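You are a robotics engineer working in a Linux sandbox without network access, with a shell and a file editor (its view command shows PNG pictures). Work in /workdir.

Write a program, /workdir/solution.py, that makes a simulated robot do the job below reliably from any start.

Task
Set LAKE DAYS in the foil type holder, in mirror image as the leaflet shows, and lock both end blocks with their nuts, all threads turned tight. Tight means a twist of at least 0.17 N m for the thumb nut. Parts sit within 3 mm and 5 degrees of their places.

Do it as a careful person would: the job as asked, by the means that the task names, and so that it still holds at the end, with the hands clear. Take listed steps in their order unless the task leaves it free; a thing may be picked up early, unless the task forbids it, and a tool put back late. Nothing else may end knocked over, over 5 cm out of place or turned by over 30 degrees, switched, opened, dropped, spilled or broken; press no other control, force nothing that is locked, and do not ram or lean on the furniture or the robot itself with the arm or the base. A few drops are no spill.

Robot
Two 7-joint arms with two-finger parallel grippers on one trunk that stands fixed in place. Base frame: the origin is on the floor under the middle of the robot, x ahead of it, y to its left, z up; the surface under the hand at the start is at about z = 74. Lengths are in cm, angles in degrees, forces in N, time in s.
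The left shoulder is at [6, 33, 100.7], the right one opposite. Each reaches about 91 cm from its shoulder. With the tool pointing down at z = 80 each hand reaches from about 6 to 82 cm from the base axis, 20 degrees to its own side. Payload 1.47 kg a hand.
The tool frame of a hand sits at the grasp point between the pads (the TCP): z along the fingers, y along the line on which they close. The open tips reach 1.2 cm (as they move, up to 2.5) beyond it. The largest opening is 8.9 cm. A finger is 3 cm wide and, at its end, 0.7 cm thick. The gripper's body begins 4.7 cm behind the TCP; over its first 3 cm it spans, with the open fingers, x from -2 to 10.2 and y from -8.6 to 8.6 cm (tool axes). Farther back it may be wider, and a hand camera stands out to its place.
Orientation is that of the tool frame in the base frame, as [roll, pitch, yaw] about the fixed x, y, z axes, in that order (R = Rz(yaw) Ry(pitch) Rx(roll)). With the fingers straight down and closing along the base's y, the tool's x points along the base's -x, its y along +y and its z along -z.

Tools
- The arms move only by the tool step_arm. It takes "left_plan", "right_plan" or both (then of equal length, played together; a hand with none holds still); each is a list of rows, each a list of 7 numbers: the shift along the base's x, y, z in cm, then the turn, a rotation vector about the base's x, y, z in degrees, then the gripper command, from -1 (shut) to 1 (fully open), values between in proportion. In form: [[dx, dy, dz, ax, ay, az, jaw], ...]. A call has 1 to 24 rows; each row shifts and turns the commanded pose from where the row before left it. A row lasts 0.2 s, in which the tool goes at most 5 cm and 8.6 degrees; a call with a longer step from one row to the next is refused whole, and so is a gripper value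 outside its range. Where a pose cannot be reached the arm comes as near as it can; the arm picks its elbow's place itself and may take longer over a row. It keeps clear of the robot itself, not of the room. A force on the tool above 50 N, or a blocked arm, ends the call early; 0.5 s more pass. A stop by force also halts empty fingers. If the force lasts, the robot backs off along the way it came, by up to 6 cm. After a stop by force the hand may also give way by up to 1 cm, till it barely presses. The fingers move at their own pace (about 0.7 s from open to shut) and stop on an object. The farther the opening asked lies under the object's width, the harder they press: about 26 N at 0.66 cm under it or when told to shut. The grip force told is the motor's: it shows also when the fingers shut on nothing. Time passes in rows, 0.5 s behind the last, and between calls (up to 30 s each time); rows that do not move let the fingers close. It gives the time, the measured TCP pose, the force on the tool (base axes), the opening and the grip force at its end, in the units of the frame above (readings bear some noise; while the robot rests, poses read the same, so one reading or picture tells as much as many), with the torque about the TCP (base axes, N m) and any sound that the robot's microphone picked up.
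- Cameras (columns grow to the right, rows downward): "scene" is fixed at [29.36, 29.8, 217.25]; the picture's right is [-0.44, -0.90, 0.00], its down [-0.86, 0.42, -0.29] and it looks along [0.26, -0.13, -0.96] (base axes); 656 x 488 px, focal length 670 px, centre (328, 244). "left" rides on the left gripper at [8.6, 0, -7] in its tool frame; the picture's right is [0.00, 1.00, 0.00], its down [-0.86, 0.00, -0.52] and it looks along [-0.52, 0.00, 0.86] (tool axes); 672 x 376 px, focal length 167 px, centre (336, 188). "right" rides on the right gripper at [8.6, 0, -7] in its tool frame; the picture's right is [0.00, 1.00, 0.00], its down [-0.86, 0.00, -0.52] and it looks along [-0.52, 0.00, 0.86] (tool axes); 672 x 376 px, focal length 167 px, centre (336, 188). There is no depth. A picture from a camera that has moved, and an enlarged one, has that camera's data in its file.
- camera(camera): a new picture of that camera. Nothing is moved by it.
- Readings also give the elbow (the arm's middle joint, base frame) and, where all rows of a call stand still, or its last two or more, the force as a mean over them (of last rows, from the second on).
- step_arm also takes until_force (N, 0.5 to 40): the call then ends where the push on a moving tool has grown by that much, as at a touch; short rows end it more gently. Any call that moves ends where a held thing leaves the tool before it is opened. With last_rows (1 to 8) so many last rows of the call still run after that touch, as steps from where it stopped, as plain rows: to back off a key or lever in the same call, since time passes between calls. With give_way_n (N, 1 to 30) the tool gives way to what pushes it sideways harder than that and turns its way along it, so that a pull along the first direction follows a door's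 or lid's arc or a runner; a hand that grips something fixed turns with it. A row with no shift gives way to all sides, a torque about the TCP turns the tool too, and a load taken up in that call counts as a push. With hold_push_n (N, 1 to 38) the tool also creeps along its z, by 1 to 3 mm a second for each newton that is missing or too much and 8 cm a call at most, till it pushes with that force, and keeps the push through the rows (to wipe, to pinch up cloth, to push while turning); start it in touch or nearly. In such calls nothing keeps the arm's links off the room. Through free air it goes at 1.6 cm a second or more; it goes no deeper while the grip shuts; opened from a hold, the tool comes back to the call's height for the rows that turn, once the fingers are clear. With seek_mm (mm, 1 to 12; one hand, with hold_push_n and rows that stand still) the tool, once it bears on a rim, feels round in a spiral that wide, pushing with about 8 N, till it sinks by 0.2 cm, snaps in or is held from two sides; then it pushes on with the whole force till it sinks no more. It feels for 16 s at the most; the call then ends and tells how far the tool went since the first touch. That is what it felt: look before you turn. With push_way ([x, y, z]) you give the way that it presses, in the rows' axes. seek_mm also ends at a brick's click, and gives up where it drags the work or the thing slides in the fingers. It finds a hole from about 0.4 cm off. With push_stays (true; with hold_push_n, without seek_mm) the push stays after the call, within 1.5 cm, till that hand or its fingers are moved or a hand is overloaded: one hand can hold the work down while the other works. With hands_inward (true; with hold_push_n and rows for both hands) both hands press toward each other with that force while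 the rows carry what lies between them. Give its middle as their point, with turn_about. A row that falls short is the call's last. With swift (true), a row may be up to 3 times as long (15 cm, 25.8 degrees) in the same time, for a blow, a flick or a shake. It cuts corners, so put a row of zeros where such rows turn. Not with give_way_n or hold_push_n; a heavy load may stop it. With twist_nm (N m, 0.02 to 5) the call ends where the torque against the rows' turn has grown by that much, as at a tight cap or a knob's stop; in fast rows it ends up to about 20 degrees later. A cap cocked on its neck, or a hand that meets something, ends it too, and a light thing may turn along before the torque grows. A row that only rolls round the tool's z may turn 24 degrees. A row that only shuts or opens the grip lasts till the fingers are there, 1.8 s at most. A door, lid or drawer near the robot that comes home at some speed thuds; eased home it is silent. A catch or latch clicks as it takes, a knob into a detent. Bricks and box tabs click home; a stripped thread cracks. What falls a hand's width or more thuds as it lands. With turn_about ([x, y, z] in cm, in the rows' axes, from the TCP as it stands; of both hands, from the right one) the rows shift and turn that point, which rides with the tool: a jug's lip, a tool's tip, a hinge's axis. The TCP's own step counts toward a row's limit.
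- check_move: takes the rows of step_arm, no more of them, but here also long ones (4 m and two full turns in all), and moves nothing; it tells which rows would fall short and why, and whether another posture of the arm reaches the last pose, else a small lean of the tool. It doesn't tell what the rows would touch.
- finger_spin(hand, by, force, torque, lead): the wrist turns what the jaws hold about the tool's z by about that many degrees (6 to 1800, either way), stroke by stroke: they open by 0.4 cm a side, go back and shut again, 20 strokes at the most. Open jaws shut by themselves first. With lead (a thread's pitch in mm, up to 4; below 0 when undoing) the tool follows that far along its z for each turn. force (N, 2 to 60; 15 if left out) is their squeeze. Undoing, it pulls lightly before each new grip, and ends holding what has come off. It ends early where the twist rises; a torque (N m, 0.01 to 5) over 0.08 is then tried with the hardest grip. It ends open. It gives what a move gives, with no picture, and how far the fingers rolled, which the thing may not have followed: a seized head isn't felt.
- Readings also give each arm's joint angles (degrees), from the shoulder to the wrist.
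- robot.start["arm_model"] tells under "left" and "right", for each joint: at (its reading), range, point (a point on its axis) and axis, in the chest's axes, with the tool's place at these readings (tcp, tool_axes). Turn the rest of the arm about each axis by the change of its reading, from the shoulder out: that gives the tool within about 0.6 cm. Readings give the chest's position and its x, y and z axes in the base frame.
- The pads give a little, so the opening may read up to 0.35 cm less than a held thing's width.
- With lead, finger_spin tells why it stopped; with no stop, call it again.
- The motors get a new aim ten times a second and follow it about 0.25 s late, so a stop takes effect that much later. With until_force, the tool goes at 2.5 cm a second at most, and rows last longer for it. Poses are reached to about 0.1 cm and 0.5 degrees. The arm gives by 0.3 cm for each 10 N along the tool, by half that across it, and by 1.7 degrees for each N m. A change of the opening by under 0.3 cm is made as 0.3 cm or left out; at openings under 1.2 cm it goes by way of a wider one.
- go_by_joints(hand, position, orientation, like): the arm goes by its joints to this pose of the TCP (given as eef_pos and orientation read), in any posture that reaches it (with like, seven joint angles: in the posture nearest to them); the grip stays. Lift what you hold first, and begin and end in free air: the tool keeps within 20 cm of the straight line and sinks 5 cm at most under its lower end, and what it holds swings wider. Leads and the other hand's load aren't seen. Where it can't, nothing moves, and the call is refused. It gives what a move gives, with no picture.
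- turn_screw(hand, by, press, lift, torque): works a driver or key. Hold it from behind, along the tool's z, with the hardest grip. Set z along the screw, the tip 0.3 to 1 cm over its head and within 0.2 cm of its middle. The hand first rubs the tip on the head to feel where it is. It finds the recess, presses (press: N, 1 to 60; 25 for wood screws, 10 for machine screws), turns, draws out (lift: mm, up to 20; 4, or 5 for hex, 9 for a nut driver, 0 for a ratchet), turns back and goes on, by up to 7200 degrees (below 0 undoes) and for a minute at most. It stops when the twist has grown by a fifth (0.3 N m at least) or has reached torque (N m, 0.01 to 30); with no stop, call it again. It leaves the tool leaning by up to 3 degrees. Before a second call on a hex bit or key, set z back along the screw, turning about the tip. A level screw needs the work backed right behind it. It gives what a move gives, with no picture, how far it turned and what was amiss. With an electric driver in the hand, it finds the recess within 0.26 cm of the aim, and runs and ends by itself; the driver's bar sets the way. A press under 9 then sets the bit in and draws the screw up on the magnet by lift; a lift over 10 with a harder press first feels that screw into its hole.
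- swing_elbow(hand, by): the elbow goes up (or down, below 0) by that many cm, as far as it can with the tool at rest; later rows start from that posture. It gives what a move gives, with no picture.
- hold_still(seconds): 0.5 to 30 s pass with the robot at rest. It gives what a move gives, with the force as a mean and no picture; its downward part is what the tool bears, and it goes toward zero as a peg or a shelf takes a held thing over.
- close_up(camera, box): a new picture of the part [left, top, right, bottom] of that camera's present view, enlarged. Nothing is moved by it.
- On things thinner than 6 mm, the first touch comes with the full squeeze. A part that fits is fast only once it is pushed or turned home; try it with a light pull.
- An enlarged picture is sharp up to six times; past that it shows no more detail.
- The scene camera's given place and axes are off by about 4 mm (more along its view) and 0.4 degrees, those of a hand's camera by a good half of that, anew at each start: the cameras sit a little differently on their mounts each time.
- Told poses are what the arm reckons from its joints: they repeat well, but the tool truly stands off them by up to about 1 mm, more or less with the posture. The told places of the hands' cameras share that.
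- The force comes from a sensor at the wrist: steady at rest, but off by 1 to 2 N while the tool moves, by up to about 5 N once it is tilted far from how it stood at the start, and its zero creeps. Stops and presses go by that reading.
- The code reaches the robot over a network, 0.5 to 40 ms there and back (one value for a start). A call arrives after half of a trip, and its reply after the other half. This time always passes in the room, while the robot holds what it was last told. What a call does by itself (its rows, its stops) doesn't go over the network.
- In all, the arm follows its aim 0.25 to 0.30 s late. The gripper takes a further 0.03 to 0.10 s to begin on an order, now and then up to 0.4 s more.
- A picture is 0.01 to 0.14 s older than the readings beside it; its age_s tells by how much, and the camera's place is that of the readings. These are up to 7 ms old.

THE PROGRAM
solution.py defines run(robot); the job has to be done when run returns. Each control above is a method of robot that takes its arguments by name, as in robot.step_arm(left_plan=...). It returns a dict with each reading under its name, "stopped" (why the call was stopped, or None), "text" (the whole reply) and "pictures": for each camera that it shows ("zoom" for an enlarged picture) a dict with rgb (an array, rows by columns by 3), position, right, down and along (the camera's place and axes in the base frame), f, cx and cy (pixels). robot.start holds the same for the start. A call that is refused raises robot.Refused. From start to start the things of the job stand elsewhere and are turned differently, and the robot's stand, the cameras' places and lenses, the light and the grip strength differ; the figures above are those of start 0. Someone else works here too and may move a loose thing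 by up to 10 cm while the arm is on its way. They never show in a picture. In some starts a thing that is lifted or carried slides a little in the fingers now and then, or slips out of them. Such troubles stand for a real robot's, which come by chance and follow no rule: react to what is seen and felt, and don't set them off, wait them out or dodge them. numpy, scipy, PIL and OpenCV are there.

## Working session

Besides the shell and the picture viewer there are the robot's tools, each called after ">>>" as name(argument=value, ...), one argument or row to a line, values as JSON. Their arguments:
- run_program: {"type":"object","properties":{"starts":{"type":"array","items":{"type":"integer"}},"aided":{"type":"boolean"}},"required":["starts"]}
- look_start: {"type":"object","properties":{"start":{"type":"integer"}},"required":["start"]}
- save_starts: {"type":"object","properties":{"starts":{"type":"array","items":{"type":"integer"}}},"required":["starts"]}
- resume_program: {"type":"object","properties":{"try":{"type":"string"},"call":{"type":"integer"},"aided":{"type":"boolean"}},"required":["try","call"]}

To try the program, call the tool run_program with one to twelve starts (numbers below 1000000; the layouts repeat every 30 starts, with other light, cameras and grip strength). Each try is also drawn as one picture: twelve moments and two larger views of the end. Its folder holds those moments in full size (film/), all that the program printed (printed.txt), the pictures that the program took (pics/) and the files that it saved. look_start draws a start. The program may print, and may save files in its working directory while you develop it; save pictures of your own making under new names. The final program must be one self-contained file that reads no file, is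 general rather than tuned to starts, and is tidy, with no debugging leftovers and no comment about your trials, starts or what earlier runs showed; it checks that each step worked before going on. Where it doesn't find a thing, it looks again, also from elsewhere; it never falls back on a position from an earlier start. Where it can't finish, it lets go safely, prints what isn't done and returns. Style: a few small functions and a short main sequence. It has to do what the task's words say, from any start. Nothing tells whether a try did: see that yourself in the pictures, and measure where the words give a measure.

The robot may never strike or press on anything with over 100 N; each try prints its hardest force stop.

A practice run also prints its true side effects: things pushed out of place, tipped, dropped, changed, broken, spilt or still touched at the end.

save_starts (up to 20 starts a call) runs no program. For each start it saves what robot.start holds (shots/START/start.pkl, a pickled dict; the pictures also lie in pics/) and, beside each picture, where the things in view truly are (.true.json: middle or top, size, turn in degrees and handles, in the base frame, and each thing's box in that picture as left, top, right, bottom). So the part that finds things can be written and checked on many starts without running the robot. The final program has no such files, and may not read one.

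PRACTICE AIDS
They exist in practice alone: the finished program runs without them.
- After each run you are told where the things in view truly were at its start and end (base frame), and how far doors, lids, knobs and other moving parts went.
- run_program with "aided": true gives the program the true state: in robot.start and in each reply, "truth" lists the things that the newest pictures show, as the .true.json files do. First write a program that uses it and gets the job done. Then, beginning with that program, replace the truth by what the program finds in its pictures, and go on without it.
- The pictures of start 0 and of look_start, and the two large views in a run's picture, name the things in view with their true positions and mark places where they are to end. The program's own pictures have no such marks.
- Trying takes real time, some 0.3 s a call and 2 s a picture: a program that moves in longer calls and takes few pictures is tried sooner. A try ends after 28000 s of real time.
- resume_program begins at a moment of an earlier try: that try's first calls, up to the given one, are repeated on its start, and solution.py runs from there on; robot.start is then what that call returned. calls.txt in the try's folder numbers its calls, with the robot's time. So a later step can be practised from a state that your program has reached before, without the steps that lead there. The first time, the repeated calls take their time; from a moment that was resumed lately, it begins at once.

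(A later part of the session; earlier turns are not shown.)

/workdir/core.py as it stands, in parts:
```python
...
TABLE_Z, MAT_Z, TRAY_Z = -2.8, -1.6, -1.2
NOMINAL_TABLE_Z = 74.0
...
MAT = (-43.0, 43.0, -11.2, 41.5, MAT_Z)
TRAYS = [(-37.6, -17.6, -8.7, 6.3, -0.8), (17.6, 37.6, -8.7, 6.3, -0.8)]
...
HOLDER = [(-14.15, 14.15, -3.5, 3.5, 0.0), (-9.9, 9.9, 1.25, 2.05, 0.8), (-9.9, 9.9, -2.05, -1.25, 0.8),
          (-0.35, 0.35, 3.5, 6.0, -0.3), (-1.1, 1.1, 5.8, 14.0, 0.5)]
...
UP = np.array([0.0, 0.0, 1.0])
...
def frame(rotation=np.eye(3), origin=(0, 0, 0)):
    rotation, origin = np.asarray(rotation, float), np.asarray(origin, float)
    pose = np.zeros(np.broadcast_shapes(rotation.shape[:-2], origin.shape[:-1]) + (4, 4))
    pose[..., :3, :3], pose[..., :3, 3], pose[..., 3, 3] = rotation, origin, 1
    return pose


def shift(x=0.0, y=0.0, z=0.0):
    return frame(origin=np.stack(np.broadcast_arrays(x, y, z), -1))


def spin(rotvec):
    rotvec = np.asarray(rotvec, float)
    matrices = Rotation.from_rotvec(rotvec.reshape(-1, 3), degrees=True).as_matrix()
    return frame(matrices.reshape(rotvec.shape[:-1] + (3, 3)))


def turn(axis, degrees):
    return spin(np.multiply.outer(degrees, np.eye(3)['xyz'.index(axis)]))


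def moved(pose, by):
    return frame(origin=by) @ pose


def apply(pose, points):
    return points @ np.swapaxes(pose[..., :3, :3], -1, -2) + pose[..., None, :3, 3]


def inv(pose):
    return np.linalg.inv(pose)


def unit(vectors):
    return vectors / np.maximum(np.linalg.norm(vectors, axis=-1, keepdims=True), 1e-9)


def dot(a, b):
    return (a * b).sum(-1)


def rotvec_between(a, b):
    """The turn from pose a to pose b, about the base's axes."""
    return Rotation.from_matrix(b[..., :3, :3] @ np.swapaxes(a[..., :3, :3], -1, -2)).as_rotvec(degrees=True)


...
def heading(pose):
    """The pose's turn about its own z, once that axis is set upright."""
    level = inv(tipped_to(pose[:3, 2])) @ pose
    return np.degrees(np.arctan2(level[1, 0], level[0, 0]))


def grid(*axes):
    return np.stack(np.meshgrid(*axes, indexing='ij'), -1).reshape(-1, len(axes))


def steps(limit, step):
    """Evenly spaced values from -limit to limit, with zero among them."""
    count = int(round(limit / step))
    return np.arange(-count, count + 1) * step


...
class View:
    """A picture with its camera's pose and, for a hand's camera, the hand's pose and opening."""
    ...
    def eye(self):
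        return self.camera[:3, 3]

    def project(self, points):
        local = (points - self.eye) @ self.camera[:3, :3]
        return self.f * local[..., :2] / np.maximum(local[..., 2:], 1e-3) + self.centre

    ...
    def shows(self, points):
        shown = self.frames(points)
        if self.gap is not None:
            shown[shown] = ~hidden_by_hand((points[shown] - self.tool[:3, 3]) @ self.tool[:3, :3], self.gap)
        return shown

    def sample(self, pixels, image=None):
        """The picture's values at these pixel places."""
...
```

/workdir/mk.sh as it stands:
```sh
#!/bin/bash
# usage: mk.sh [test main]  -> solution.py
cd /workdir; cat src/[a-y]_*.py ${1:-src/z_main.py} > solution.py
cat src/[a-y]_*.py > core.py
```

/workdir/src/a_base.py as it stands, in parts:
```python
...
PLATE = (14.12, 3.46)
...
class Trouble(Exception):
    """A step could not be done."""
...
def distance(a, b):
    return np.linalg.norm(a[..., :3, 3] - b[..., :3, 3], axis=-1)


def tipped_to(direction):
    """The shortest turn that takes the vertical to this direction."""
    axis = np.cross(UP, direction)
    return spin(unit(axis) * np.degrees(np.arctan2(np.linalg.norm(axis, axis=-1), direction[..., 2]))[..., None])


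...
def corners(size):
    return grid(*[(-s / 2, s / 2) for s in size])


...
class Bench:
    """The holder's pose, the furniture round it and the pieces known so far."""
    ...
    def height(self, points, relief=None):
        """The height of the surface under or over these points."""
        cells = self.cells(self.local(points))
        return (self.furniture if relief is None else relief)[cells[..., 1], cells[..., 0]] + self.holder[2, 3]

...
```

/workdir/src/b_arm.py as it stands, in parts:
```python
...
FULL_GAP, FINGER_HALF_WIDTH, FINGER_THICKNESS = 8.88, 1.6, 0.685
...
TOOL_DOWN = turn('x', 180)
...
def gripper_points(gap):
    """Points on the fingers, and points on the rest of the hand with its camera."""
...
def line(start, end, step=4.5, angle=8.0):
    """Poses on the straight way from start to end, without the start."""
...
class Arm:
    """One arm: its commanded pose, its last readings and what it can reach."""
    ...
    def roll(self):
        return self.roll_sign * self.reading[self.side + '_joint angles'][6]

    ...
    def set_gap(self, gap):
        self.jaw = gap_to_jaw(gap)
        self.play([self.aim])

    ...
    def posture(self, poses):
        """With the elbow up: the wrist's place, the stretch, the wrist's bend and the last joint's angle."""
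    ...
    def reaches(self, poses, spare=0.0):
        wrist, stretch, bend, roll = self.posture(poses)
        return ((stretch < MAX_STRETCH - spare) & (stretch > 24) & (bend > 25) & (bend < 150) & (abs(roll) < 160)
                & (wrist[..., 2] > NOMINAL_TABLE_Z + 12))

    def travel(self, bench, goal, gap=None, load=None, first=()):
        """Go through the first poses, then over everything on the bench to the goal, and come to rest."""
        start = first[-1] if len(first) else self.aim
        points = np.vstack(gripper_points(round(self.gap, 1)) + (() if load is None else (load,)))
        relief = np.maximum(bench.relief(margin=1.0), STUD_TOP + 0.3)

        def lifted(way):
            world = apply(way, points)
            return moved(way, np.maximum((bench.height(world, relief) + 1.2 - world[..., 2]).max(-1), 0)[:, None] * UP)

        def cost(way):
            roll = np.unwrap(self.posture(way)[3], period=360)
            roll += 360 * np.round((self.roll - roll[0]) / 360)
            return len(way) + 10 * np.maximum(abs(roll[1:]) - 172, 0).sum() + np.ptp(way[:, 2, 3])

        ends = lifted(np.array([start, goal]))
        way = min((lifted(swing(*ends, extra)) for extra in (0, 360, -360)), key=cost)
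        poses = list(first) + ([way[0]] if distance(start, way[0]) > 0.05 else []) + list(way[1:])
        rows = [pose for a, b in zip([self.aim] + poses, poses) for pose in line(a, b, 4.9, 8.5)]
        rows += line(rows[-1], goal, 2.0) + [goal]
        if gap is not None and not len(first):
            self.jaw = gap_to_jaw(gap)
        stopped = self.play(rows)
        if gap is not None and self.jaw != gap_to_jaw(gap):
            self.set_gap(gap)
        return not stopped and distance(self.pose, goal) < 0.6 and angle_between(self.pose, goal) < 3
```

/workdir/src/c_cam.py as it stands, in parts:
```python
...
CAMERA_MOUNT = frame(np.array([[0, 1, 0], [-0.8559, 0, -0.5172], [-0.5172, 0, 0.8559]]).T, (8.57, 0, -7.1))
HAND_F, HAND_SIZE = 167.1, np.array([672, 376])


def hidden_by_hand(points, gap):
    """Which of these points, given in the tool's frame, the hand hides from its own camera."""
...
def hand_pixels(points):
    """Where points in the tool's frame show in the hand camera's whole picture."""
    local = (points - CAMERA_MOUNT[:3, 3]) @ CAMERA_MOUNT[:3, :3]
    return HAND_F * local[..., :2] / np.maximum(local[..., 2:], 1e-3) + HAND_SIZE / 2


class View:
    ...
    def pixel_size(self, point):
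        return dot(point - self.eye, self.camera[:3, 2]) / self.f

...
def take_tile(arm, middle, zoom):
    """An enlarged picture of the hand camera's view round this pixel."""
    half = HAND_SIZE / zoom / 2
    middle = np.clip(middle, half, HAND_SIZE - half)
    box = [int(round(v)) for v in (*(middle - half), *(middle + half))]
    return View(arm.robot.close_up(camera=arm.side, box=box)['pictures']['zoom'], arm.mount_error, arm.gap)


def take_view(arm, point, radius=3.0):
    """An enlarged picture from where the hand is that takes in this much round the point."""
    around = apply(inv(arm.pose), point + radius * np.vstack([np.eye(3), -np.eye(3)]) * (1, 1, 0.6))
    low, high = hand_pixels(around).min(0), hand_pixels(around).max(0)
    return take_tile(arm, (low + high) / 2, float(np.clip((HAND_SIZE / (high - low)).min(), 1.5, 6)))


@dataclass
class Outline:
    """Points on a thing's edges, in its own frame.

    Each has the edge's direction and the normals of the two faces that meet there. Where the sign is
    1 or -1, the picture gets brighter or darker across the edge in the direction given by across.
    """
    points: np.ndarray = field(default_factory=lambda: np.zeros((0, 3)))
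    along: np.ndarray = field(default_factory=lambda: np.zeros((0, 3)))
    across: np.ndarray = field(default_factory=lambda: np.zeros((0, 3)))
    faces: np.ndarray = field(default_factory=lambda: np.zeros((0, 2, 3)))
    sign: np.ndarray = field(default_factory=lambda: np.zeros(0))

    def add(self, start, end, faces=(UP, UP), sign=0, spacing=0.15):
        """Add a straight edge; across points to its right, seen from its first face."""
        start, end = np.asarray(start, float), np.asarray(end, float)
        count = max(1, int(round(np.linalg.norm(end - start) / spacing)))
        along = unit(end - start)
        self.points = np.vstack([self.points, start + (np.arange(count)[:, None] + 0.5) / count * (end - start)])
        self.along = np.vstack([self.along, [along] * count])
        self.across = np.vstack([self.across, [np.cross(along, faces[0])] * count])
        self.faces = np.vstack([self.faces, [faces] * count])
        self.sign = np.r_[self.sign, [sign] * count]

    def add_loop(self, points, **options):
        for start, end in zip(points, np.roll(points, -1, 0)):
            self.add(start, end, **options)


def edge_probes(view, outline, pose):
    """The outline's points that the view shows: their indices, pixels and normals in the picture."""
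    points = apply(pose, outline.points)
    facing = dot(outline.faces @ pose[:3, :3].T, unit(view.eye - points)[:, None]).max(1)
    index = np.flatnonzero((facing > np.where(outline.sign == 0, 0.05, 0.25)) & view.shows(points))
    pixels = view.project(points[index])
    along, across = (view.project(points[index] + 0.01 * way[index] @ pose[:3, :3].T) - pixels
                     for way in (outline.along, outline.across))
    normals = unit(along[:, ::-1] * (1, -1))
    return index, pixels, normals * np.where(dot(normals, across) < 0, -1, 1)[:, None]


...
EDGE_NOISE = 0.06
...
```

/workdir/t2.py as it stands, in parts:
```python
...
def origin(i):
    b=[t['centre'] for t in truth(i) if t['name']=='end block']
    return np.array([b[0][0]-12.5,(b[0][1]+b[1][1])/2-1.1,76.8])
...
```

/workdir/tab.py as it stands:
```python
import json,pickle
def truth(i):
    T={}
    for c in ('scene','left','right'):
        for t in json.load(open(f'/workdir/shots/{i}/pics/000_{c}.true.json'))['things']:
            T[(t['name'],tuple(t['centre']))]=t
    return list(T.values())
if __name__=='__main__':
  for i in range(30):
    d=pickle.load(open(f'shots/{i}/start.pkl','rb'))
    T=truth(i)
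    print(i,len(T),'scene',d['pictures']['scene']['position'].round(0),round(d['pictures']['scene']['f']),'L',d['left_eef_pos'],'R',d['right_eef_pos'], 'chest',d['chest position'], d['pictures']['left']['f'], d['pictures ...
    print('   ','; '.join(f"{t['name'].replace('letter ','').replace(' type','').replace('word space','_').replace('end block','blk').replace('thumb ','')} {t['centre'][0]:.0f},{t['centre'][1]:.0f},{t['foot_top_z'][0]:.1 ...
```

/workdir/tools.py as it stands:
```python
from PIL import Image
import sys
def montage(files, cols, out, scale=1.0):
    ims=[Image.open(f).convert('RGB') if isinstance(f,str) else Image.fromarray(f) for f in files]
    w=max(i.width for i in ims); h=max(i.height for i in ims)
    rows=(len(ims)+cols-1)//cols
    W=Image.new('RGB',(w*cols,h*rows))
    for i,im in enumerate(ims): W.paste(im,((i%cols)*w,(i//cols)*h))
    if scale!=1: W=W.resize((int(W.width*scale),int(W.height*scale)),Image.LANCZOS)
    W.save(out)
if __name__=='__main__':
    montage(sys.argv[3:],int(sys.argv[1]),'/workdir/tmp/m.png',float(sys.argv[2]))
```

View /workdir/start0/pics/000_scene.png

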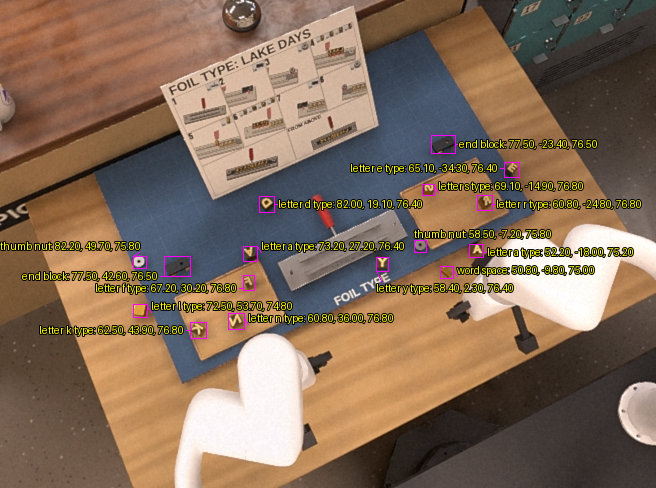

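```bash
cd /workdir && python3 -c "
from tab import truth
import json
for t in truth(2): print(json.dumps(t))
" ; ls runs; ls runs/006_start1/pics | head -50; cat ba.py | head -60
```

```text
{"name": "letter l type", "centre": [76.9, 29.9, 76.4], "size": [1.6, 2.4, 2.4], "yaw": -52.0, "tilt": 0, "foot_top_z": [75.2, 77.6], "box": [485, 242, 497, 253]}
{"name": "letter a type", "centre": [47.1, -21.0, 75.6], "size": [2.2, 2.4, 2.4], "yaw": 69.0, "tilt": 29, "foot_top_z": [74.0, 77.3], "box": [317, 148, 331, 162]}
{"name": "letter k type", "centre": [49.7, 25.7, 76.4], "size": [2.0, 2.4, 2.4], "yaw": -175.0, "tilt": 0, "foot_top_z": [75.2, 77.6], "box": [518, 161, 543, 174]}
{"name": "letter e type", "centre": [68.4, -27.2, 76.4], "size": [1.8, 2.4, 2.4], "yaw": -61.0, "tilt": 0, "foot_top_z": [75.2, 77.6], "box": [299, 221, 310, 234]}
{"name": "word space", "centre": [52.1, -12.1, 76.2], "size": [1.2, 2.4, 2.0], "yaw": -58.0, "tilt": 0, "foot_top_z": [75.2, 77.2], "box": [357, 170, 367, 183]}
{"name": "letter d type", "centre": [63.2, 23.3, 76.8], "size": [2.2, 2.4, 2.4], "yaw": 158.0, "tilt": 0, "foot_top_z": [75.6, 78.0], "box": [483, 207, 502, 221]}
{"name": "letter a type", "centre": [67.7, 39.5, 75.1], "size": [2.2, 2.4, 2.4], "yaw": -93.0, "tilt": 90, "foot_top_z": [74.0, 76.2], "box": [526, 217, 546, 229]}
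{"name": "letter y type", "centre": [77.9, -38.1, 76.4], "size": [2.4, 2.4, 2.4], "yaw": 142.0, "tilt": 0, "foot_top_z": [75.2, 77.6]}
{"name": "letter s type", "centre": [53.9, -19.7, 76.4], "size": [1.8, 2.4, 2.4], "yaw": -84.0, "tilt": 0, "foot_top_z": [75.2, 77.6], "box": [325, 177, 334, 190]}
{"name": "end block", "centre": [72.5, -38.4, 76.5], "size": [5.0, 2.4, 1.0], "yaw": -90.0, "tilt": 0, "foot_top_z": [76.0, 77.0]}
{"name": "end block", "centre": [72.5, 27.6, 76.5], "size": [5.0, 2.4, 1.0], "yaw": -90.0, "tilt": 0, "foot_top_z": [76.0, 77.0], "box": [479, 234, 502, 242]}
{"name": "thumb nut", "centre": [48.2, -32.5, 75.3], "size": [2.4, 2.3, 1.3], "yaw": -91.0, "tilt": 45, "foot_top_z": [74.0, 76.6], "box": [267, 153, 280, 165]}
{"name": "thumb nut", "centre": [49.4, 17.6, 75.8], "size": [2.4, 2.3, 1.3], "yaw": 141.0, "tilt": 0, "foot_top_z": [75.2, 76.5], "box": [485, 159, 501, 171]}
{"name": "letter n type", "centre": [55.8, 21.0, 76.8], "size": [2.4, 2.4, 2.4], "yaw": -90.0, "tilt": 0, "foot_top_z": [75.6, 78.0], "box": [486, 184, 508, 197]}
{"name": "type holder", "centre": [65.2, -6.5, 77.0], "size": [28.3, 17.3, 3.7], "yaw": -90.0, "tilt": 0, "foot_top_z": [75.2, 78.9], "box": [326, 191, 441, 243]}
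{"name": "letter r type", "centre": [55.8, -39.8, 76.8], "size": [2.0, 2.4, 2.4], "yaw": -90.0, "tilt": 0, "foot_top_z": [75.6, 78.0], "box": [240, 185, 255, 198]}
003_start0
004_start1
005_start1
006_start1
007_start1
008_start1
009_start8
000_left.json
000_left.png
000_right.json
000_right.png
000_scene.json
000_scene.png
005_zoom.json
005_zoom.png
009_zoom.json
009_zoom.png
012_zoom.json
012_zoom.png
016_zoom.json
016_zoom.png
019_zoom.json
019_zoom.png
023_zoom.json
023_zoom.png
026_zoom.json
026_zoom.png
027_zoom.json
027_zoom.png
031_zoom.json
031_zoom.png
032_zoom.json
032_zoom.png
036_zoom.json
036_zoom.png
037_zoom.json
037_zoom.png
040_zoom.json
040_zoom.png
041_zoom.json
041_zoom.png
045_zoom.json
045_zoom.png
046_zoom.json
046_zoom.png
049_zoom.json
049_zoom.png
050_zoom.json
050_zoom.png
054_zoom.json
054_zoom.png
055_zoom.json
055_zoom.png
059_zoom.json
059_zoom.png
060_zoom.json
060_zoom.png
import pickle, numpy as np, cv2
from scipy.spatial.transform import Rotation as Rot
from scipy.optimize import least_squares
from tools import montage
np.set_printoptions(suppress=True,precision=3,linewidth=200)
P=pickle.load(open('runs/006_start1/pics.pkl','rb'))
def cam(p,m):
    A=np.array([p['right'],p['down'],p['along']]); 
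    return Rot.from_rotvec(m[3:],degrees=True).as_matrix()@A, p['position']+A.T@m[:3]
def proj(p,m,X):
    A,C=cam(p,m); d=(X-C)@A.T
    return np.stack([p['cx']-.5+p['f']*d[...,0]/d[...,2],p['cy']-.5+p['f']*d[...,1]/d[...,2]],-1)
def outline(g):
    x,y,z,yaw,a,b=g[:6]
    t=np.linspace(-.98,.98,120); s=np.linspace(-.9,.9,30)
    X=np.vstack([np.c_[t*0+a,t*b],np.c_[t*0-a,t*b],np.c_[s*a,s*0+b],np.c_[s*a,s*0-b]])
    N=np.vstack([[[1,0]]*120,[[-1,0]]*120,[[0,1]]*30,[[0,-1]]*30]).astype(float)
    R=Rot.from_euler('z',yaw,degrees=True).as_matrix()
    return np.c_[X,X[:,0]*0]@R.T+[x,y,z], np.c_[N,N[:,0]*0]@R.T
def measure(p,m,g,r):
    X,N=outline(g); uv=proj(p,m,X); T=np.cross(N,[0,0,1]); t=proj(p,m,X+.01*T)-uv; t/=np.linalg.norm(t,axis=1)[:,None]
    n=np.c_[t[:,1],-t[:,0]]; n*=np.sign(((proj(p,m,X+.01*N)-uv)*n).sum(1))[:,None]
    A,C=cam(p,m); rp=max(3,int(r*p['f']/18))
    o=np.arange(-rp,rp+.1,.5); S=(uv[:,None]+o[None,:,None]*n[:,None]).astype(np.float32)
    img=cv2.GaussianBlur(p['rgb'].astype(np.float32),(0,0),.8)
    V=cv2.remap(img,S[...,0],S[...,1],cv2.INTER_LINEAR)[...,0]
    G=-(V[:,2:]-V[:,:-2]); k=np.clip(G.argmax(1),1,G.shape[1]-2); i=np.arange(len(k))
    a,b,c=G[i,k-1],G[i,k],G[i,k+1]; d=o[k+1]+.5*np.clip(.5*(a-c)/(a-2*b+c-1e-9),-1,1)
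    ok=(S[...,0].min(1)>1)&(S[...,0].max(1)<670)&(S[...,1].min(1)>1)&(S[...,1].max(1)<374)&(b>12)&((X-C)@A[2]>3)&(V.min(1)>0)
    return ok,uv+d[:,None]*n,n
if __name__=='__main__':
  g=np.array([65,3.5,76.8,0,3.5,14.15]); M={'right':np.zeros(6),'left':np.zeros(6)}
  idx=[i for i in range(60) if i%30>=5 and i%30 not in (16,17)]
  for r in (.8,.6,.4,.2,.12,.12):
    ms={i:measure(P[i],M[P[i]['hand']],g,r) for i in idx}
    def res(x,per=False):
        X,_=outline(x[:6]); out=[]
        for i in idx:
            ok,q,n=ms[i]; m=x[6:12] if P[i]['hand']=='right' else x[12:18]
            dist=(X-P[i]['position'])@P[i]['along']
            out.append((((proj(P[i],m,X)-q)*n).sum(1)*dist/P[i]['f'])[ok])
        return out if per else np.concatenate(out+[np.full(300,(x[2]-76.8)*1.0)])
    s=least_squares(res,np.r_[g,M['right'],M['left']],loss='cauchy',f_scale=r/3)
    g=s.x[:6]; M={'right':s.x[6:12],'left':s.x[12:]}
    print(r,g,M,np.median(abs(s.fun)))
  print([(i,len(e),round(float(np.median(abs(e))),3)) for i,e in zip(idx,res(s.x,True)) if len(e)])
  pickle.dump((g,M),open('tmp/ba.pkl','wb'))
```

```bash
cd /workdir && cat > src/d_holder.py <<'EOF'
# ---------------------------------------------------------------- finding the holder

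def blueness(colours):
    return (colours[..., 2] - colours[..., 0]) / (colours[..., 2] + colours[..., 0] + 20)


def inside(box, local, margin=0.0):
    x0, x1, y0, y1, _ = box
    x, y = local[..., 0], local[..., 1]
    return (x > x0 - margin) & (x < x1 + margin) & (y > y0 - margin) & (y < y1 + margin)


def locate_holder(views):
    """A first pose of the holder, from the pattern that it and the trays leave on the blue mat, and how well that fits."""
    cell = 0.5
    xs, ys = np.arange(0, 130, cell), steps(100, cell)
    points = grid(xs, ys, [NOMINAL_TABLE_Z + 2.0]).reshape(len(xs), len(ys), 3)
    votes = np.zeros(points.shape[:2], np.float32)
    for view in views:
        shown = view.shows(points) & (unit(view.eye - points)[..., 2] > 0.45)
        votes += shown * np.clip((blueness(view.sample(view.project(points))) - 0.05) / 0.1, -1, 1)
    votes = votes.clip(-1, 1)
    offsets = grid(steps(30, cell), steps(50, cell), [0]).reshape(len(steps(30, cell)), -1, 3)
    best = (-1.0, None)
    for yaw in steps(30, 2.0) - 90:
        local = offsets @ turn('z', yaw)[:3, :3]
        gaps = inside(TRAYS[0], local) | inside(TRAYS[1], local) | inside(HOLDER[0], local) | ~inside(MAT, local)
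        pattern = np.where(gaps, -1, 1) * inside((-47, 47, -17, 13, 0), local)
        fit = cv2.matchTemplate(votes, pattern.astype(np.float32), cv2.TM_CCORR) / abs(pattern).sum()
        i, j = np.unravel_index(fit.argmax(), fit.shape)
        place = points[i, j] - offsets[0, 0]
        best = max(best, (fit[i, j], shift(*place[:2], NOMINAL_TABLE_Z - TABLE_Z) @ turn('z', yaw)), key=lambda b: b[0])
    return best[::-1]


EOF
./mk.sh /dev/null; cat > tmp/t_holder.py <<'EOF'
import sys; sys.path.insert(0,'/workdir')
from core import *
import pickle,time
from t2 import origin
for i in range(30):
    d=pickle.load(open(f'shots/{i}/start.pkl','rb')); P=d['pictures']
    views=[View(P['scene']),View(P['left'],np.eye(4),8.88),View(P['right'],np.eye(4),8.88)]
    t=time.time(); out=[]
    for vs in (views,views[:1],views[1:]):
        pose,fit=locate_holder(vs); out.append(f'{(pose[:2,3]-origin(i)[:2]).round(1)} {heading(pose):.0f} {fit:.2f}')
    print(i,' | '.join(out),round(time.time()-t,1))
EOF
python3 tmp/t_holder.py
```

```text
0 [0.  0.5] -90 0.84 | [0.  0.5] -90 0.83 | [ 0. -0.] -90 0.80 0.7
1 [ 0.5 -0. ] -90 0.81 | [ 0.5 -0. ] -90 0.86 | [ 0.5 -0. ] -90 0.70 0.6
2 [ 0. -0.] -90 0.80 | [ 0.5 -0.5] -90 0.80 | [0.  0.5] -90 0.80 0.6
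3 [0.  0.5] -90 0.83 | [0.  0.5] -90 0.82 | [ 0. -0.] -90 0.78 0.6
4 [0.5 0.5] -90 0.82 | [0.5 0.5] -90 0.81 | [ 0. -0.] -90 0.77 0.6
5 [0.  0.5] -90 0.80 | [0.  0.5] -90 0.83 | [ 0. -0.] -90 0.75 0.6
6 [ 0.5 -0. ] -90 0.83 | [0.5 0.5] -90 0.81 | [ 0.  -0.5] -90 0.77 0.6
7 [ 0.5 -0. ] -90 0.79 | [ 0.5 -0. ] -90 0.70 | [ 0.  -0.5] -90 0.77 0.6
8 [ 0. -0.] -90 0.79 | [-1.   0.5] -90 0.80 | [ 0.  -0.5] -90 0.79 0.6
9 [ 0.5 -0.5] -90 0.81 | [ 1. -0.] -90 0.86 | [ 0.  -0.5] -90 0.78 0.6
10 [ 0.  -0.5] -90 0.80 | [-0.5 -0. ] -90 0.77 | [ 0.  -0.5] -90 0.75 0.6
11 [ 0.  -0.5] -90 0.83 | [-0.5 -0.5] -90 0.85 | [ 0. -0.] -90 0.69 0.6
12 [0.  0.5] -90 0.79 | [0.  0.5] -90 0.81 | [0.  0.5] -90 0.72 0.6
13 [ 0.  -0.5] -90 0.86 | [ 0.  -0.5] -90 0.83 | [ 0.  -0.5] -90 0.83 0.5
14 [ 0. -0.] -90 0.73 | [-0.5 -0. ] -90 0.74 | [ 0.  -0.5] -90 0.60 0.6
15 [0.5 0.5] -90 0.76 | [0.5 1. ] -90 0.71 | [0.5 0.5] -90 0.78 0.7
16 [ 0. -0.] -90 0.82 | [-0.5  0.5] -90 0.83 | [ 0. -0.] -90 0.81 0.6
17 [ 0.5 -0. ] -90 0.80 | [ 0.5 -0.5] -90 0.82 | [0.  0.5] -90 0.76 0.6
18 [ 0.  -0.5] -90 0.77 | [ 0. -1.] -90 0.64 | [ 0. -0.] -90 0.76 0.6
19 [ 0.5 -0. ] -90 0.81 | [ 0.5 -1. ] -90 0.78 | [ 0. -0.] -90 0.78 0.6
20 [ 0. -0.] -90 0.75 | [0.5 1. ] -90 0.71 | [ 0. -0.] -90 0.75 0.6
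21 [ 0. -0.] -90 0.77 | [ 0.  -0.5] -90 0.45 | [ 0. -0.] -90 0.75 0.7
22 [-0.5 -0. ] -90 0.83 | [-0.5 -0. ] -90 0.82 | [ 0.  -0.5] -90 0.78 0.6
23 [ 0. -0.] -90 0.77 | [-1.  -0.5] -90 0.76 | [ 0. -0.] -90 0.75 0.6
24 [ 0. -0.] -90 0.80 | [-0.5 -0. ] -90 0.58 | [ 0. -0.] -90 0.82 0.6
25 [ 0.5 -0. ] -90 0.82 | [1.  0.5] -90 0.80 | [ 0.  -0.5] -90 0.79 0.6
26 [ 0.5 -0. ] -90 0.79 | [ 0.5 -0.5] -90 0.71 | [ 0.5 -0. ] -90 0.79 0.6
27 [ 0. -0.] -90 0.81 | [-1.5  0.5] -90 0.82 | [ 0. -0.] -90 0.75 0.7
28 [ 0.5 -1. ] -90 0.85 | [ 0.5 -1. ] -90 0.88 | [ 0.5 -0.5] -90 0.75 0.6
29 [ 0.5 -0. ] -90 0.79 | [ 0.5 -0. ] -90 0.77 | [ 0.5 -0. ] -90 0.68 0.6
```

```bash
cd /workdir && python3 -c "
import pickle
from tools import montage
P=pickle.load(open('runs/006_start1/pics.pkl','rb'))
montage([P[i]['rgb'] for i in (0,2,4,30,32,34)],2,'tmp/m.png')
for i in (0,2,4,30,32,34): print(P[i]['f'],P[i]['cx'],P[i]['cy'],P[i]['gap'],P[i]['tcp'])
"
```

```text
501.2 336.0 78.5 8.88 [ 35.01 -14.93  92.1 ]
831.7 338.5 6.3 4.39 [ 35.03 -15.07  92.  ]
831.7 338.5 6.3 0.0 [ 34.96 -15.01  92.  ]
501.2 336.0 78.5 8.88 [35.09 15.04 91.97]
831.7 338.5 6.3 4.49 [34.99 14.97 91.97]
831.7 338.5 6.3 0.0 [34.99 15.   92.01]
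```

View /workdir/tmp/m.png

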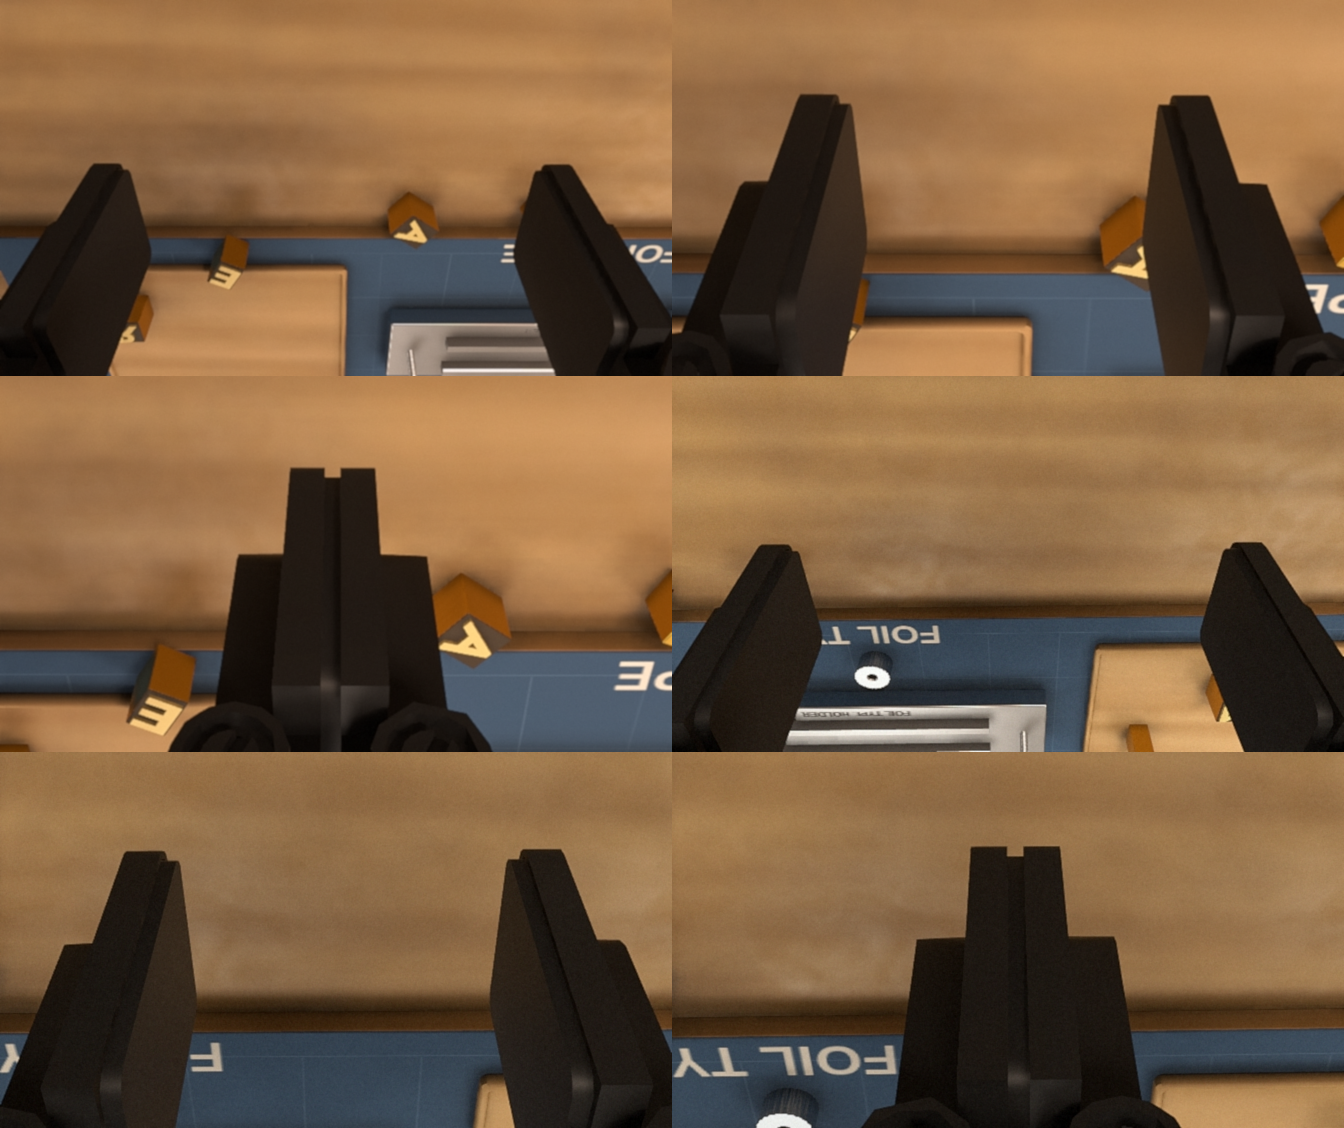

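```bash
cd /workdir && python3 - <<'EOF'
s=open('src/c_cam.py').read()
a=s.index('@dataclass\nclass Outline')
s=s[:a]+'''@dataclass
class Outline:
    """Points on a thing's edges, in its own frame.

    Each has the edge's direction and the normals of the two faces that meet there. Where the
    picture is known to get brighter across the edge, brighter gives that way; else it is zero.
    """
    points: np.ndarray = field(default_factory=lambda: np.zeros((0, 3)))
    along: np.ndarray = field(default_factory=lambda: np.zeros((0, 3)))
    faces: np.ndarray = field(default_factory=lambda: np.zeros((0, 2, 3)))
    brighter: np.ndarray = field(default_factory=lambda: np.zeros((0, 3)))

    def add(self, start, end, faces=(UP, UP), brighter=(0, 0, 0), spacing=0.15):
        start, end = np.asarray(start, float), np.asarray(end, float)
        count = max(1, int(round(np.linalg.norm(end - start) / spacing)))
        self.points = np.vstack([self.points, start + (np.arange(count)[:, None] + 0.5) / count * (end - start)])
        self.along = np.vstack([self.along, [unit(end - start)] * count])
        self.faces = np.vstack([self.faces, [faces] * count])
        self.brighter = np.vstack([self.brighter, [brighter] * count])

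    @property
    def signed(self):
        return self.brighter.any(1)


def edge_probes(view, outline, pose):
    """The outline's points that the view shows: their indices, pixels and normals in the picture."""
    points = apply(pose, outline.points)
    facing = dot(outline.faces @ pose[:3, :3].T, unit(view.eye - points)[:, None]).max(1)
    index = np.flatnonzero((facing > np.where(outline.signed, 0.25, 0.05)) & view.shows(points))
    pixels = view.project(points[index])
    along, brighter = (view.project(points[index] + 0.01 * way[index] @ pose[:3, :3].T) - pixels
                       for way in (outline.along, outline.brighter))
    normals = unit(along[:, ::-1] * (1, -1))
    return index, pixels, normals * np.where(dot(normals, brighter) < 0, -1, 1)[:, None]


def edge_field(view, blur):
    """Per pixel: the way the picture brightens, and the doubled angle of its colour edge; both saturate."""
    logs = np.log(view.image + 25)
    gx, gy = (cv2.Sobel(logs, cv2.CV_32F, *order, scale=0.25) for order in ((1, 0), (0, 1)))
    light = np.dstack([gx[..., :2].mean(-1), gy[..., :2].mean(-1)])
    colour = np.dstack([(gx * gx - gy * gy).sum(-1), 2 * (gx * gy).sum(-1)])
    return cv2.GaussianBlur(np.dstack([light / (np.linalg.norm(light, axis=-1, keepdims=True) + 0.2),
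                                       colour / ((gx * gx + gy * gy).sum(-1, keepdims=True) + 0.012)]), (0, 0), blur)


def search_edges(views, outlines, starts, offsets, blur):
    """Try each start shifted by each offset against the views' edges. Returns each start's best pose, best first."""
    scores, counts = np.zeros((len(starts), len(offsets))), np.zeros(len(starts))
    for view, outline in zip(views, outlines):
        edges = edge_field(view, max(blur / abs(view.pixel_size(apply(starts[0], outline.points).mean(0))), 0.5))
        for k, start in enumerate(starts):
            index, _, normals = edge_probes(view, outline, start)
            nx, ny = normals.T
            signed = outline.signed[index, None]
            weights = np.c_[normals * signed, np.c_[nx * nx - ny * ny, 2 * nx * ny] * ~signed].astype(np.float32)
            values = view.sample(view.project(apply(start, outline.points[index]) + offsets[:, None]), edges)
            scores[k] += values.reshape(len(offsets), -1) @ weights.ravel()
            counts[k] += len(index)
    order = np.argsort(-scores.max(1) / np.maximum(counts, 0.7 * counts.max() + 1))
    return moved(np.asarray(starts)[order], offsets[scores.argmax(1)[order]])


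def find_edges(view, outline, pose, radius):
    """Search across each shown edge point for the edge in the picture.

    Returns the indices, the places found, the normals and how clear each edge is, from 0 to 1.
    """
    index, pixels, normals = edge_probes(view, outline, pose)
    if not len(index):
        return index, pixels, normals, np.zeros(0)
    reach = np.maximum(radius / view.pixel_size(apply(pose, outline.points[index])), 1.5)
    offsets = steps(min(reach.max(), 40) + 2, 0.5)
    sideways = normals[:, None, None, ::-1] * (1, -1) * np.array([-1.5, 0, 1.5])[:, None]
    strips = pixels[:, None, None] + offsets[:, None, None] * normals[:, None, None] + sideways
    profile = view.sample(strips).mean(2)
    slope, offsets = profile[:, 4:] - profile[:, :-4], offsets[2:-2]
    signed = outline.signed[index, None]
    contrast = np.where(signed, slope[..., :2].mean(-1), np.linalg.norm(slope, axis=-1) / 1.7).clip(0)
    before, peak, after = contrast[:, :-2], contrast[:, 1:-1], contrast[:, 2:]
    clear = peak / (peak + np.where(signed, 0.2, 0.06) * (profile[:, 3:-3].mean(-1) + 25))
    nearness = offsets[1:-1] / reach[:, None]
    merit = clear * (peak >= before) * (peak > after) * np.exp(-nearness ** 2) * (abs(nearness) <= 1)
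    best = (np.arange(len(index)), merit.argmax(1))
    between = 0.25 * (before - after)[best] / np.minimum((before - 2 * peak + after)[best], -1e-6)
    found = offsets[1:-1][best[1]] + between.clip(-0.25, 0.25)
    return index, pixels + found[:, None] * normals, normals, np.where(merit[best] > 0, clear[best], 0)


def track(views, outlines, pose, freedom, radii=(0.3, 0.2, 0.12, 0.07), axes=np.eye(4)):
    """Fit each view's outline to its edges, starting from this pose.

    freedom gives how far the pose may be off: three shifts and three turns along the given axes, 0 where fixed.
    """
    freedom = np.asarray(freedom, float)
    free = freedom > 0
    pivot = frame(axes[:3, :3], pose[:3, 3])

    def posed(values):
        change = np.zeros(6)
        change[free] = values * freedom[free]
        return pivot @ frame(origin=change[:3]) @ spin(change[3:]) @ inv(pivot) @ pose

    def misses(values, matches):
        parts = []
        for view, outline, (index, pixels, normals, _) in zip(views, outlines, matches):
            points = apply(posed(values), outline.points[index])
            parts.append(dot(view.project(points) - pixels, normals) * view.pixel_size(points))
        return np.concatenate(parts)

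    values = np.zeros(free.sum())
    for radius in radii:
        matches = [find_edges(view, outline, posed(values), radius) for view, outline in zip(views, outlines)]
        clear = np.concatenate([match[3] for match in matches]) ** 2
        miss = misses(values, matches)
        slopes = np.array([misses(values + 0.01 * way, matches) - miss for way in np.eye(len(values))]).T / 0.01
        step = np.zeros(len(values))
        for width in radius * np.array([1, 0.6, 0.4, 0.3, 0.3]):
            weight = clear / (1 + ((miss + slopes @ step) / width) ** 2) / EDGE_NOISE ** 2
            step = -np.linalg.solve(slopes.T * weight @ slopes + np.eye(len(values)), slopes.T * weight @ miss + values)
        values = values + step
    return posed(values)


def support(views, outlines, pose, radius=0.06):
    """How clearly the views show their outlines at this pose, from 0 to 1."""
    clear = np.concatenate([find_edges(view, outline, pose, radius)[3] for view, outline in zip(views, outlines)])
    return clear.sum() / max(len(clear), 20)


def finger_outline(is_open):
    """The silhouette of the fingers' ends, in the frame of their camera's nominal place."""
    outline = Outline()
    outer, tip = (5.12, 1.25) if is_open else (0.6, 2.46)
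    for side in (1, -1):
        edges = [((1.6, outer, tip - 0.6), (1.6, outer, tip - 1.9), (0, 1, 0)),
                 ((1.49, outer - 0.05, tip - 0.19), (1.49, outer - 0.35, tip - 0.19), (0, 0, 1))]
        if is_open:
            edges.append(((0.9, 4.44, tip - 0.05), (-0.9, 4.44, tip - 0.05), (0, -1, 0)))
        else:
            edges.append(((1.1, 0.75, tip - 0.85), (1.1, 1.2, tip - 0.85), (0, 0, 1)))
        for start, end, outward in np.array(edges) * (1, side, 1):
            start, end = apply(inv(CAMERA_MOUNT), np.array([start, end]))
            outline.add(start, end, (-UP, -UP), outward @ CAMERA_MOUNT[:3, :3], np.linalg.norm(end - start) / 20)
    return outline


def fit_mount(views):
    """How a hand's camera sits off its nominal place, from a view of the open and one of the shut fingers."""
    outlines = [finger_outline(True), finger_outline(False)]
    for view in views:
        view.camera, view.gap = np.eye(4), None
    rough = search_edges(views, outlines, [np.eye(4)], grid(*[steps(0.9, 0.1)] * 3), 0.05)[0]
    pose = track(views, outlines, rough, (0.3, 0.3, 0.3, 0.25, 0.25, 0.4), (0.15, 0.1, 0.06))
    return inv(pose), support(views, outlines, pose)


'''
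s=s.replace("HAND_F, HAND_SIZE = 167.1, np.array([672, 376])\n","HAND_F, HAND_SIZE = 167.1, np.array([672, 376])\nEDGE_NOISE = 0.06\n")
open('src/c_cam.py','w').write(s)
EOF
./mk.sh /dev/null; cat > tmp/t_fing.py <<'EOF'
import sys; sys.path.insert(0,'/workdir')
from core import *
import pickle,time
np.set_printoptions(suppress=True,precision=3,linewidth=200)
P=pickle.load(open('runs/006_start1/pics.pkl','rb')); g,M=pickle.load(open('tmp/ba.pkl','rb'))
for h,idx in (('right',(0,4)),('left',(30,34))):
    m=M[h]; E=frame(Rotation.from_rotvec(m[3:],degrees=True).as_matrix().T,m[:3])
    views=[View(P[i],np.eye(4)) for i in idx]
    t=time.time(); F,s=fit_mount(views); print(h,F[:3,3],rotvec_between(np.eye(4),F),s,'BA',E[:3,3],rotvec_between(np.eye(4),E),time.time()-t)
    for name,X in (('BA',E),('fit',F)):
      for v,o in zip(views,(finger_outline(True),finger_outline(False))):
        i,px,n,c=find_edges(v,o,inv(X),0.2); pts=apply(inv(X),o.points[i])
        r=dot(px-v.project(pts),n)*v.pixel_size(pts)
        print('  ',name,np.array([np.median(r[i//20==k]) for k in range(6)]),np.array([np.std(r[i//20==k]) for k in range(6)]))
EOF
python3 tmp/t_fing.py
```

```text
right [ 0.079 -0.02  -0.233] [-0.005  0.005 -0.129] 0.5415539103341971 BA [ 0.067  0.003 -0.292] [0.062 0.02  0.012] 0.3793010711669922
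   BA [-0.016 -0.031 -0.077  0.03  -0.005 -0.109] [0.001 0.    0.008 0.    0.    0.002]
   BA [-0.012 -0.014  0.07   0.012 -0.011 -0.208] [0.002 0.    0.075 0.001 0.001 0.14 ]
   fit [-0.008  0.001 -0.064 -0.001  0.001 -0.069] [0.002 0.    0.007 0.001 0.    0.002]
   fit [ 0.     0.001  0.081 -0.004  0.004 -0.167] [0.002 0.    0.091 0.002 0.001 0.139]
left [-0.065 -0.002  0.303] [-0.023 -0.005  0.241] 0.6073540911947379 BA [-0.088 -0.014  0.265] [0.096 0.024 0.557] 0.25711774826049805
   BA [-0.021  0.002 -0.039  0.061  0.053 -0.102] [0.001 0.001 0.005 0.001 0.    0.003]
   BA [-0.024  0.033 -0.065  0.032  0.039 -0.1  ] [0.001 0.001 0.066 0.002 0.001 0.053]
   fit [-0.01   0.002 -0.056 -0.008 -0.001 -0.073] [0.002 0.    0.002 0.001 0.    0.003]
   fit [-0.002  0.002 -0.053  0.001  0.005 -0.074] [0.002 0.    0.065 0.002 0.    0.088]
```

```bash
cd /workdir && python3 - <<'EOF'
s=open('src/c_cam.py').read()
s=s.replace("(5.12, 1.25) if is_open","(5.135, 1.25) if is_open")
s=s.replace("""            edges.append(((0.9, 4.44, tip - 0.05), (-0.9, 4.44, tip - 0.05), (0, -1, 0)))
        else:
            edges.append(((1.1, 0.75, tip - 0.85), (1.1, 1.2, tip - 0.85), (0, 0, 1)))
""","""            edges.append(((0.9, 4.51, tip - 0.07), (-0.9, 4.51, tip - 0.07), (0, -1, 0)))
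""")
open('src/c_cam.py','w').write(s)
s=open('src/d_holder.py').read()
s+='''def plate_outline():
    outline = Outline()
    loop = np.array([(1, 1, 0), (-1, 1, 0), (-1, -1, 0), (1, -1, 0)]) * (*PLATE, 0)
    for start, end in zip(loop, np.roll(loop, -1, 0)):
        outline.add(start, end, brighter=-unit(start + end), spacing=0.25)
    return outline


def fit_holder(views, rough):
    """The holder's pose from the plate's edges in several views, and how clearly they show."""
    outlines = [plate_outline()] * len(views)
    starts = rough @ turn('z', steps(2, 1.0))
    pose = search_edges(views, outlines, starts, grid(steps(1.5, 0.15), steps(1.5, 0.15), steps(0.9, 0.3)), 0.12)[0]
    pose = track(views, outlines, pose, (0.3, 0.3, 0.3, 0, 0, 1.0))
    return pose, support(views, outlines, pose, 0.1)


# ---------------------------------------------------------------- looking

def tool_turns(leans, headings):
    """Orientations of the tool: each lean toward eight sides, at each heading."""
    tips = [np.zeros(3)] + [lean * turn('z', side)[:3, 0] for lean in leans if lean for side in range(0, 360, 45)]
    return (spin(tips)[:, None] @ turn('z', headings) @ TOOL_DOWN).reshape(-1, 4, 4)


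def toward(azimuth, elevation):
    return (turn('z', azimuth) @ turn('y', -np.asarray(elevation)))[..., :3, 0]


def look_at(arm, bench, point, direction=UP, radius=3.0, leeway=12.0):
    """Bring the camera to about this direction from the point and take a picture. Returns None if it can't."""
    ways = (tipped_to(direction) @ tool_turns((leeway / 2, leeway), [0]) @ TOOL_DOWN)[:, :3, 2]
    ways = ways[ways[:, 2] > 0.4]
    eyes = point + (np.array([1.0, 1.3])[:, None, None] * np.maximum(17.0, 15.0 / ways[:, 2:]) * ways).reshape(-1, 3)
    poses = (shift(*eyes.T)[:, None] @ tool_turns((15, 30), steps(165, 15)) @ shift(*-CAMERA_MOUNT[:3, 3])).reshape(-1, 4, 4)
    poses = poses[arm.reaches(poses, spare=0.5)]
    around = apply(inv(poses), point + corners((radius * 1.3, radius * 1.3, 3.0)))
    pixels = hand_pixels(around)
    poses = poses[((pixels > (110, 4)) & (pixels < (562, 280))).all((1, 2)) & ~hidden_by_hand(around, FULL_GAP).any(1)]
    sight = apply(poses, CAMERA_MOUNT[None, :3, 3])[:, 0] - point
    off = np.degrees(np.arccos(np.clip(unit(sight) @ direction, -1, 1)))
    lean = np.degrees(np.arccos(np.clip(-poses[:, 2, 2], -1, 1)))
    effort = np.maximum(abs(arm.posture(poses)[3] - arm.roll) / 8, distance(arm.aim, poses) / 4.2)
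    cost = effort + 6 * off / leeway + lean / 6 + np.linalg.norm(sight, axis=-1)
    relief, hand = bench.relief(margin=1.0), np.vstack(gripper_points(FULL_GAP))
    tries = 0
    for pose in poses[np.argsort(cost)[:400]]:
        world = apply(pose, hand)
        if (world[:, 2] > bench.height(world, relief) + 1.5).all():
            if arm.travel(bench, pose, FULL_GAP):
                return take_view(arm, point, radius)
            tries += 1
            if tries == 2:
                break
    return None


def calibrate(arm, bench):
    """Find how the hand's camera is mounted, from the fingers' silhouettes against the bare table."""
    side = 1 if arm.side == 'right' else -1
    for x, y in ((30, -17), (45, -15), (20, -20)):
        arm.travel(bench, frame(TOOL_DOWN[:3, :3], bench.world((side * x, y, 7.0))), FULL_GAP)
        views = [take_tile(arm, (336, 225), 3.2)]
        arm.set_gap(0)
        views.append(take_tile(arm, (336, 215), 5))
        mount_error, clear = fit_mount(views)
        if clear > 0.5:
            arm.mount_error = mount_error
            return
    raise Trouble(f'the {arm.side} camera does not show its fingers')


def survey(arm, bench):
    """Pictures from above of this arm's half of the bench."""
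    side = 1 if arm.side == 'right' else -1
    views = []
    for x, y in ((36, -19), (18, -8), (36, 3), (18, 13), (36, 22)):
        poses = shift(*bench.world((side * x, y, 0))) @ turn('y', -np.arange(0, 50, 5)) @ TOOL_DOWN
        poses = poses @ shift(*(-26 * UP - CAMERA_MOUNT[:3, 3]))
        for pose in poses[arm.reaches(poses, spare=1.0)][:1]:
            arm.travel(bench, pose, FULL_GAP)
            views += [take_tile(arm, (column, 109), 2) for column in (168, 504)]
    return views


def park(arm, bench):
    """Take the hand up and aside, out of the other arm's way."""
    if not arm.parked:
        place = arm.shoulder + (28, 17 * np.sign(arm.shoulder[1]), 0)
        arm.parked = arm.travel(bench, frame(TOOL_DOWN[:3, :3], place))


'''
open('src/d_holder.py','w').write(s)
s=open('src/b_arm.py').read()
s=s.replace("rows += line(rows[-1], goal, 2.0) + [goal]","rows += line(rows[-1], goal, 2.0) + [goal] * 2")
open('src/b_arm.py','w').write(s)
EOF
cat > tmp/main_data.py <<'EOF'
import pickle, time


class Spy:
    def __init__(self, robot):
        self._r = robot; self.start = robot.start; self.log = []; self.truth = {}; self.tag = None; self.t = {}
        self.note(robot.start)
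    def note(self, r):
        for t in r.get('truth') or []:
            self.truth[(t['name'], tuple(t['centre']))] = t
    def __getattr__(self, name):
        f = getattr(self._r, name)
        if not callable(f) or name == 'Refused': return f
        def call(**kw):
            t = time.time(); r = f(**kw); self.t[name] = self.t.get(name, 0) + time.time() - t
            self.note(r)
            if name == 'close_up':
                self.log.append(dict(r['pictures']['zoom'], hand=kw['camera'], tag=self.tag))
            return r
        return call


def run(robot):
    np.set_printoptions(suppress=True, precision=2, linewidth=200)
    t0 = time.time()
    robot = Spy(robot)
    P = robot.start['pictures']
    arms = [Arm(robot, s) for s in ('left', 'right')]
    rough, fit = locate_holder([View(P['scene'])] + [View(P[a.side], np.eye(4), a.gap) for a in arms])
    bench = Bench(rough)
    track_log = []
    for arm in arms:
        def wrap(arm=arm, orig=arm.travel):
            def travel(bench, goal, *a, **k):
                ok = orig(bench, goal, *a, **k)
                track_log.append((arm.side, ok, goal, arm.pose, arm.reading[arm.side + '_joint angles'], arm.reading['stopped'], arm.reading['clock'], arm.reading['text']))
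                if not ok: print('travel failed', arm.side, goal[:3, 3], arm.pose[:3, 3], arm.reading['stopped'])
                return ok
            return travel
        arm.travel = wrap()
    park(arms[1], bench)
    done = set()
    for arm in arms:
        robot.tag = 'finger'
        calibrate(arm, bench)
        robot.tag = 'survey'
        views = survey(arm, bench)
        arm.holder, clear = fit_holder(views, rough)
        print(arm.side, arm.mount_error[:3, 3], rotvec_between(np.eye(4), arm.mount_error), arm.holder[:3, 3], round(heading(arm.holder), 2), round(clear, 2))
        things = [t for t in robot.truth.values() if t['name'] != 'type holder' and (t['centre'][1] > rough[1, 3]) == (arm.side == 'left')]
        for t in things:
            key = (t['name'], tuple(t['centre']))
            robot.tag = key
            p = np.array(t['centre'])
            if t['tilt'] or t['name'] == 'word space':
                for way in [UP] + [toward(az, 45) for az in (0, 90, 180, 270)]:
                    if look_at(arm, bench, p, way) is None: print('no view', key, way)
            elif ALL or t['name'] in ('thumb nut',):
                for way in [UP, toward(np.random.uniform(-90, 90), 50)]:
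                    if look_at(arm, bench, p, way, 3.0 if t['name'] != 'end block' else 4) is None: print('no view', key, way)
        park(arm, bench)
    pickle.dump(dict(log=robot.log, truth=list(robot.truth.values()), mounts={a.side: a.mount_error for a in arms}, holders={a.side: a.holder for a in arms}, track=track_log), open('data.pkl', 'wb'))
    print('sim', arms[1].reading['clock'], 'real', round(time.time() - t0), len(robot.log), {k: round(v) for k, v in robot.t.items()})
ALL = True
EOF
./mk.sh tmp/main_data.py; python3 tmp/t_fing.py | grep -v '^  '
```

```text
right [ 0.076 -0.026 -0.27 ] [-0.013  0.025 -0.132] 0.753971328656979 BA [ 0.067  0.003 -0.292] [0.062 0.02  0.012] 0.38542938232421875
left [-0.073 -0.008  0.261] [-0.029  0.05   0.235] 0.7797714165037144 BA [-0.088 -0.014  0.265] [0.096 0.024 0.557] 0.24033784866333008
numpy/_core/fromnumeric.py:3860: RuntimeWarning: Mean of empty slice.
  return _methods._mean(a, axis=axis, dtype=dtype,
numpy/_core/_methods.py:144: RuntimeWarning: invalid value encountered in scalar divide
  ret = ret.dtype.type(ret / rcount)
numpy/_core/_methods.py:222: RuntimeWarning: Degrees of freedom <= 0 for slice
  ret = _var(a, axis=axis, dtype=dtype, out=out, ddof=ddof,
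numpy/_core/_methods.py:180: RuntimeWarning: invalid value encountered in divide
  arrmean = um.true_divide(arrmean, div, out=arrmean,
numpy/_core/_methods.py:214: RuntimeWarning: invalid value encountered in scalar divide
  ret = ret.dtype.type(ret / rcount)
```

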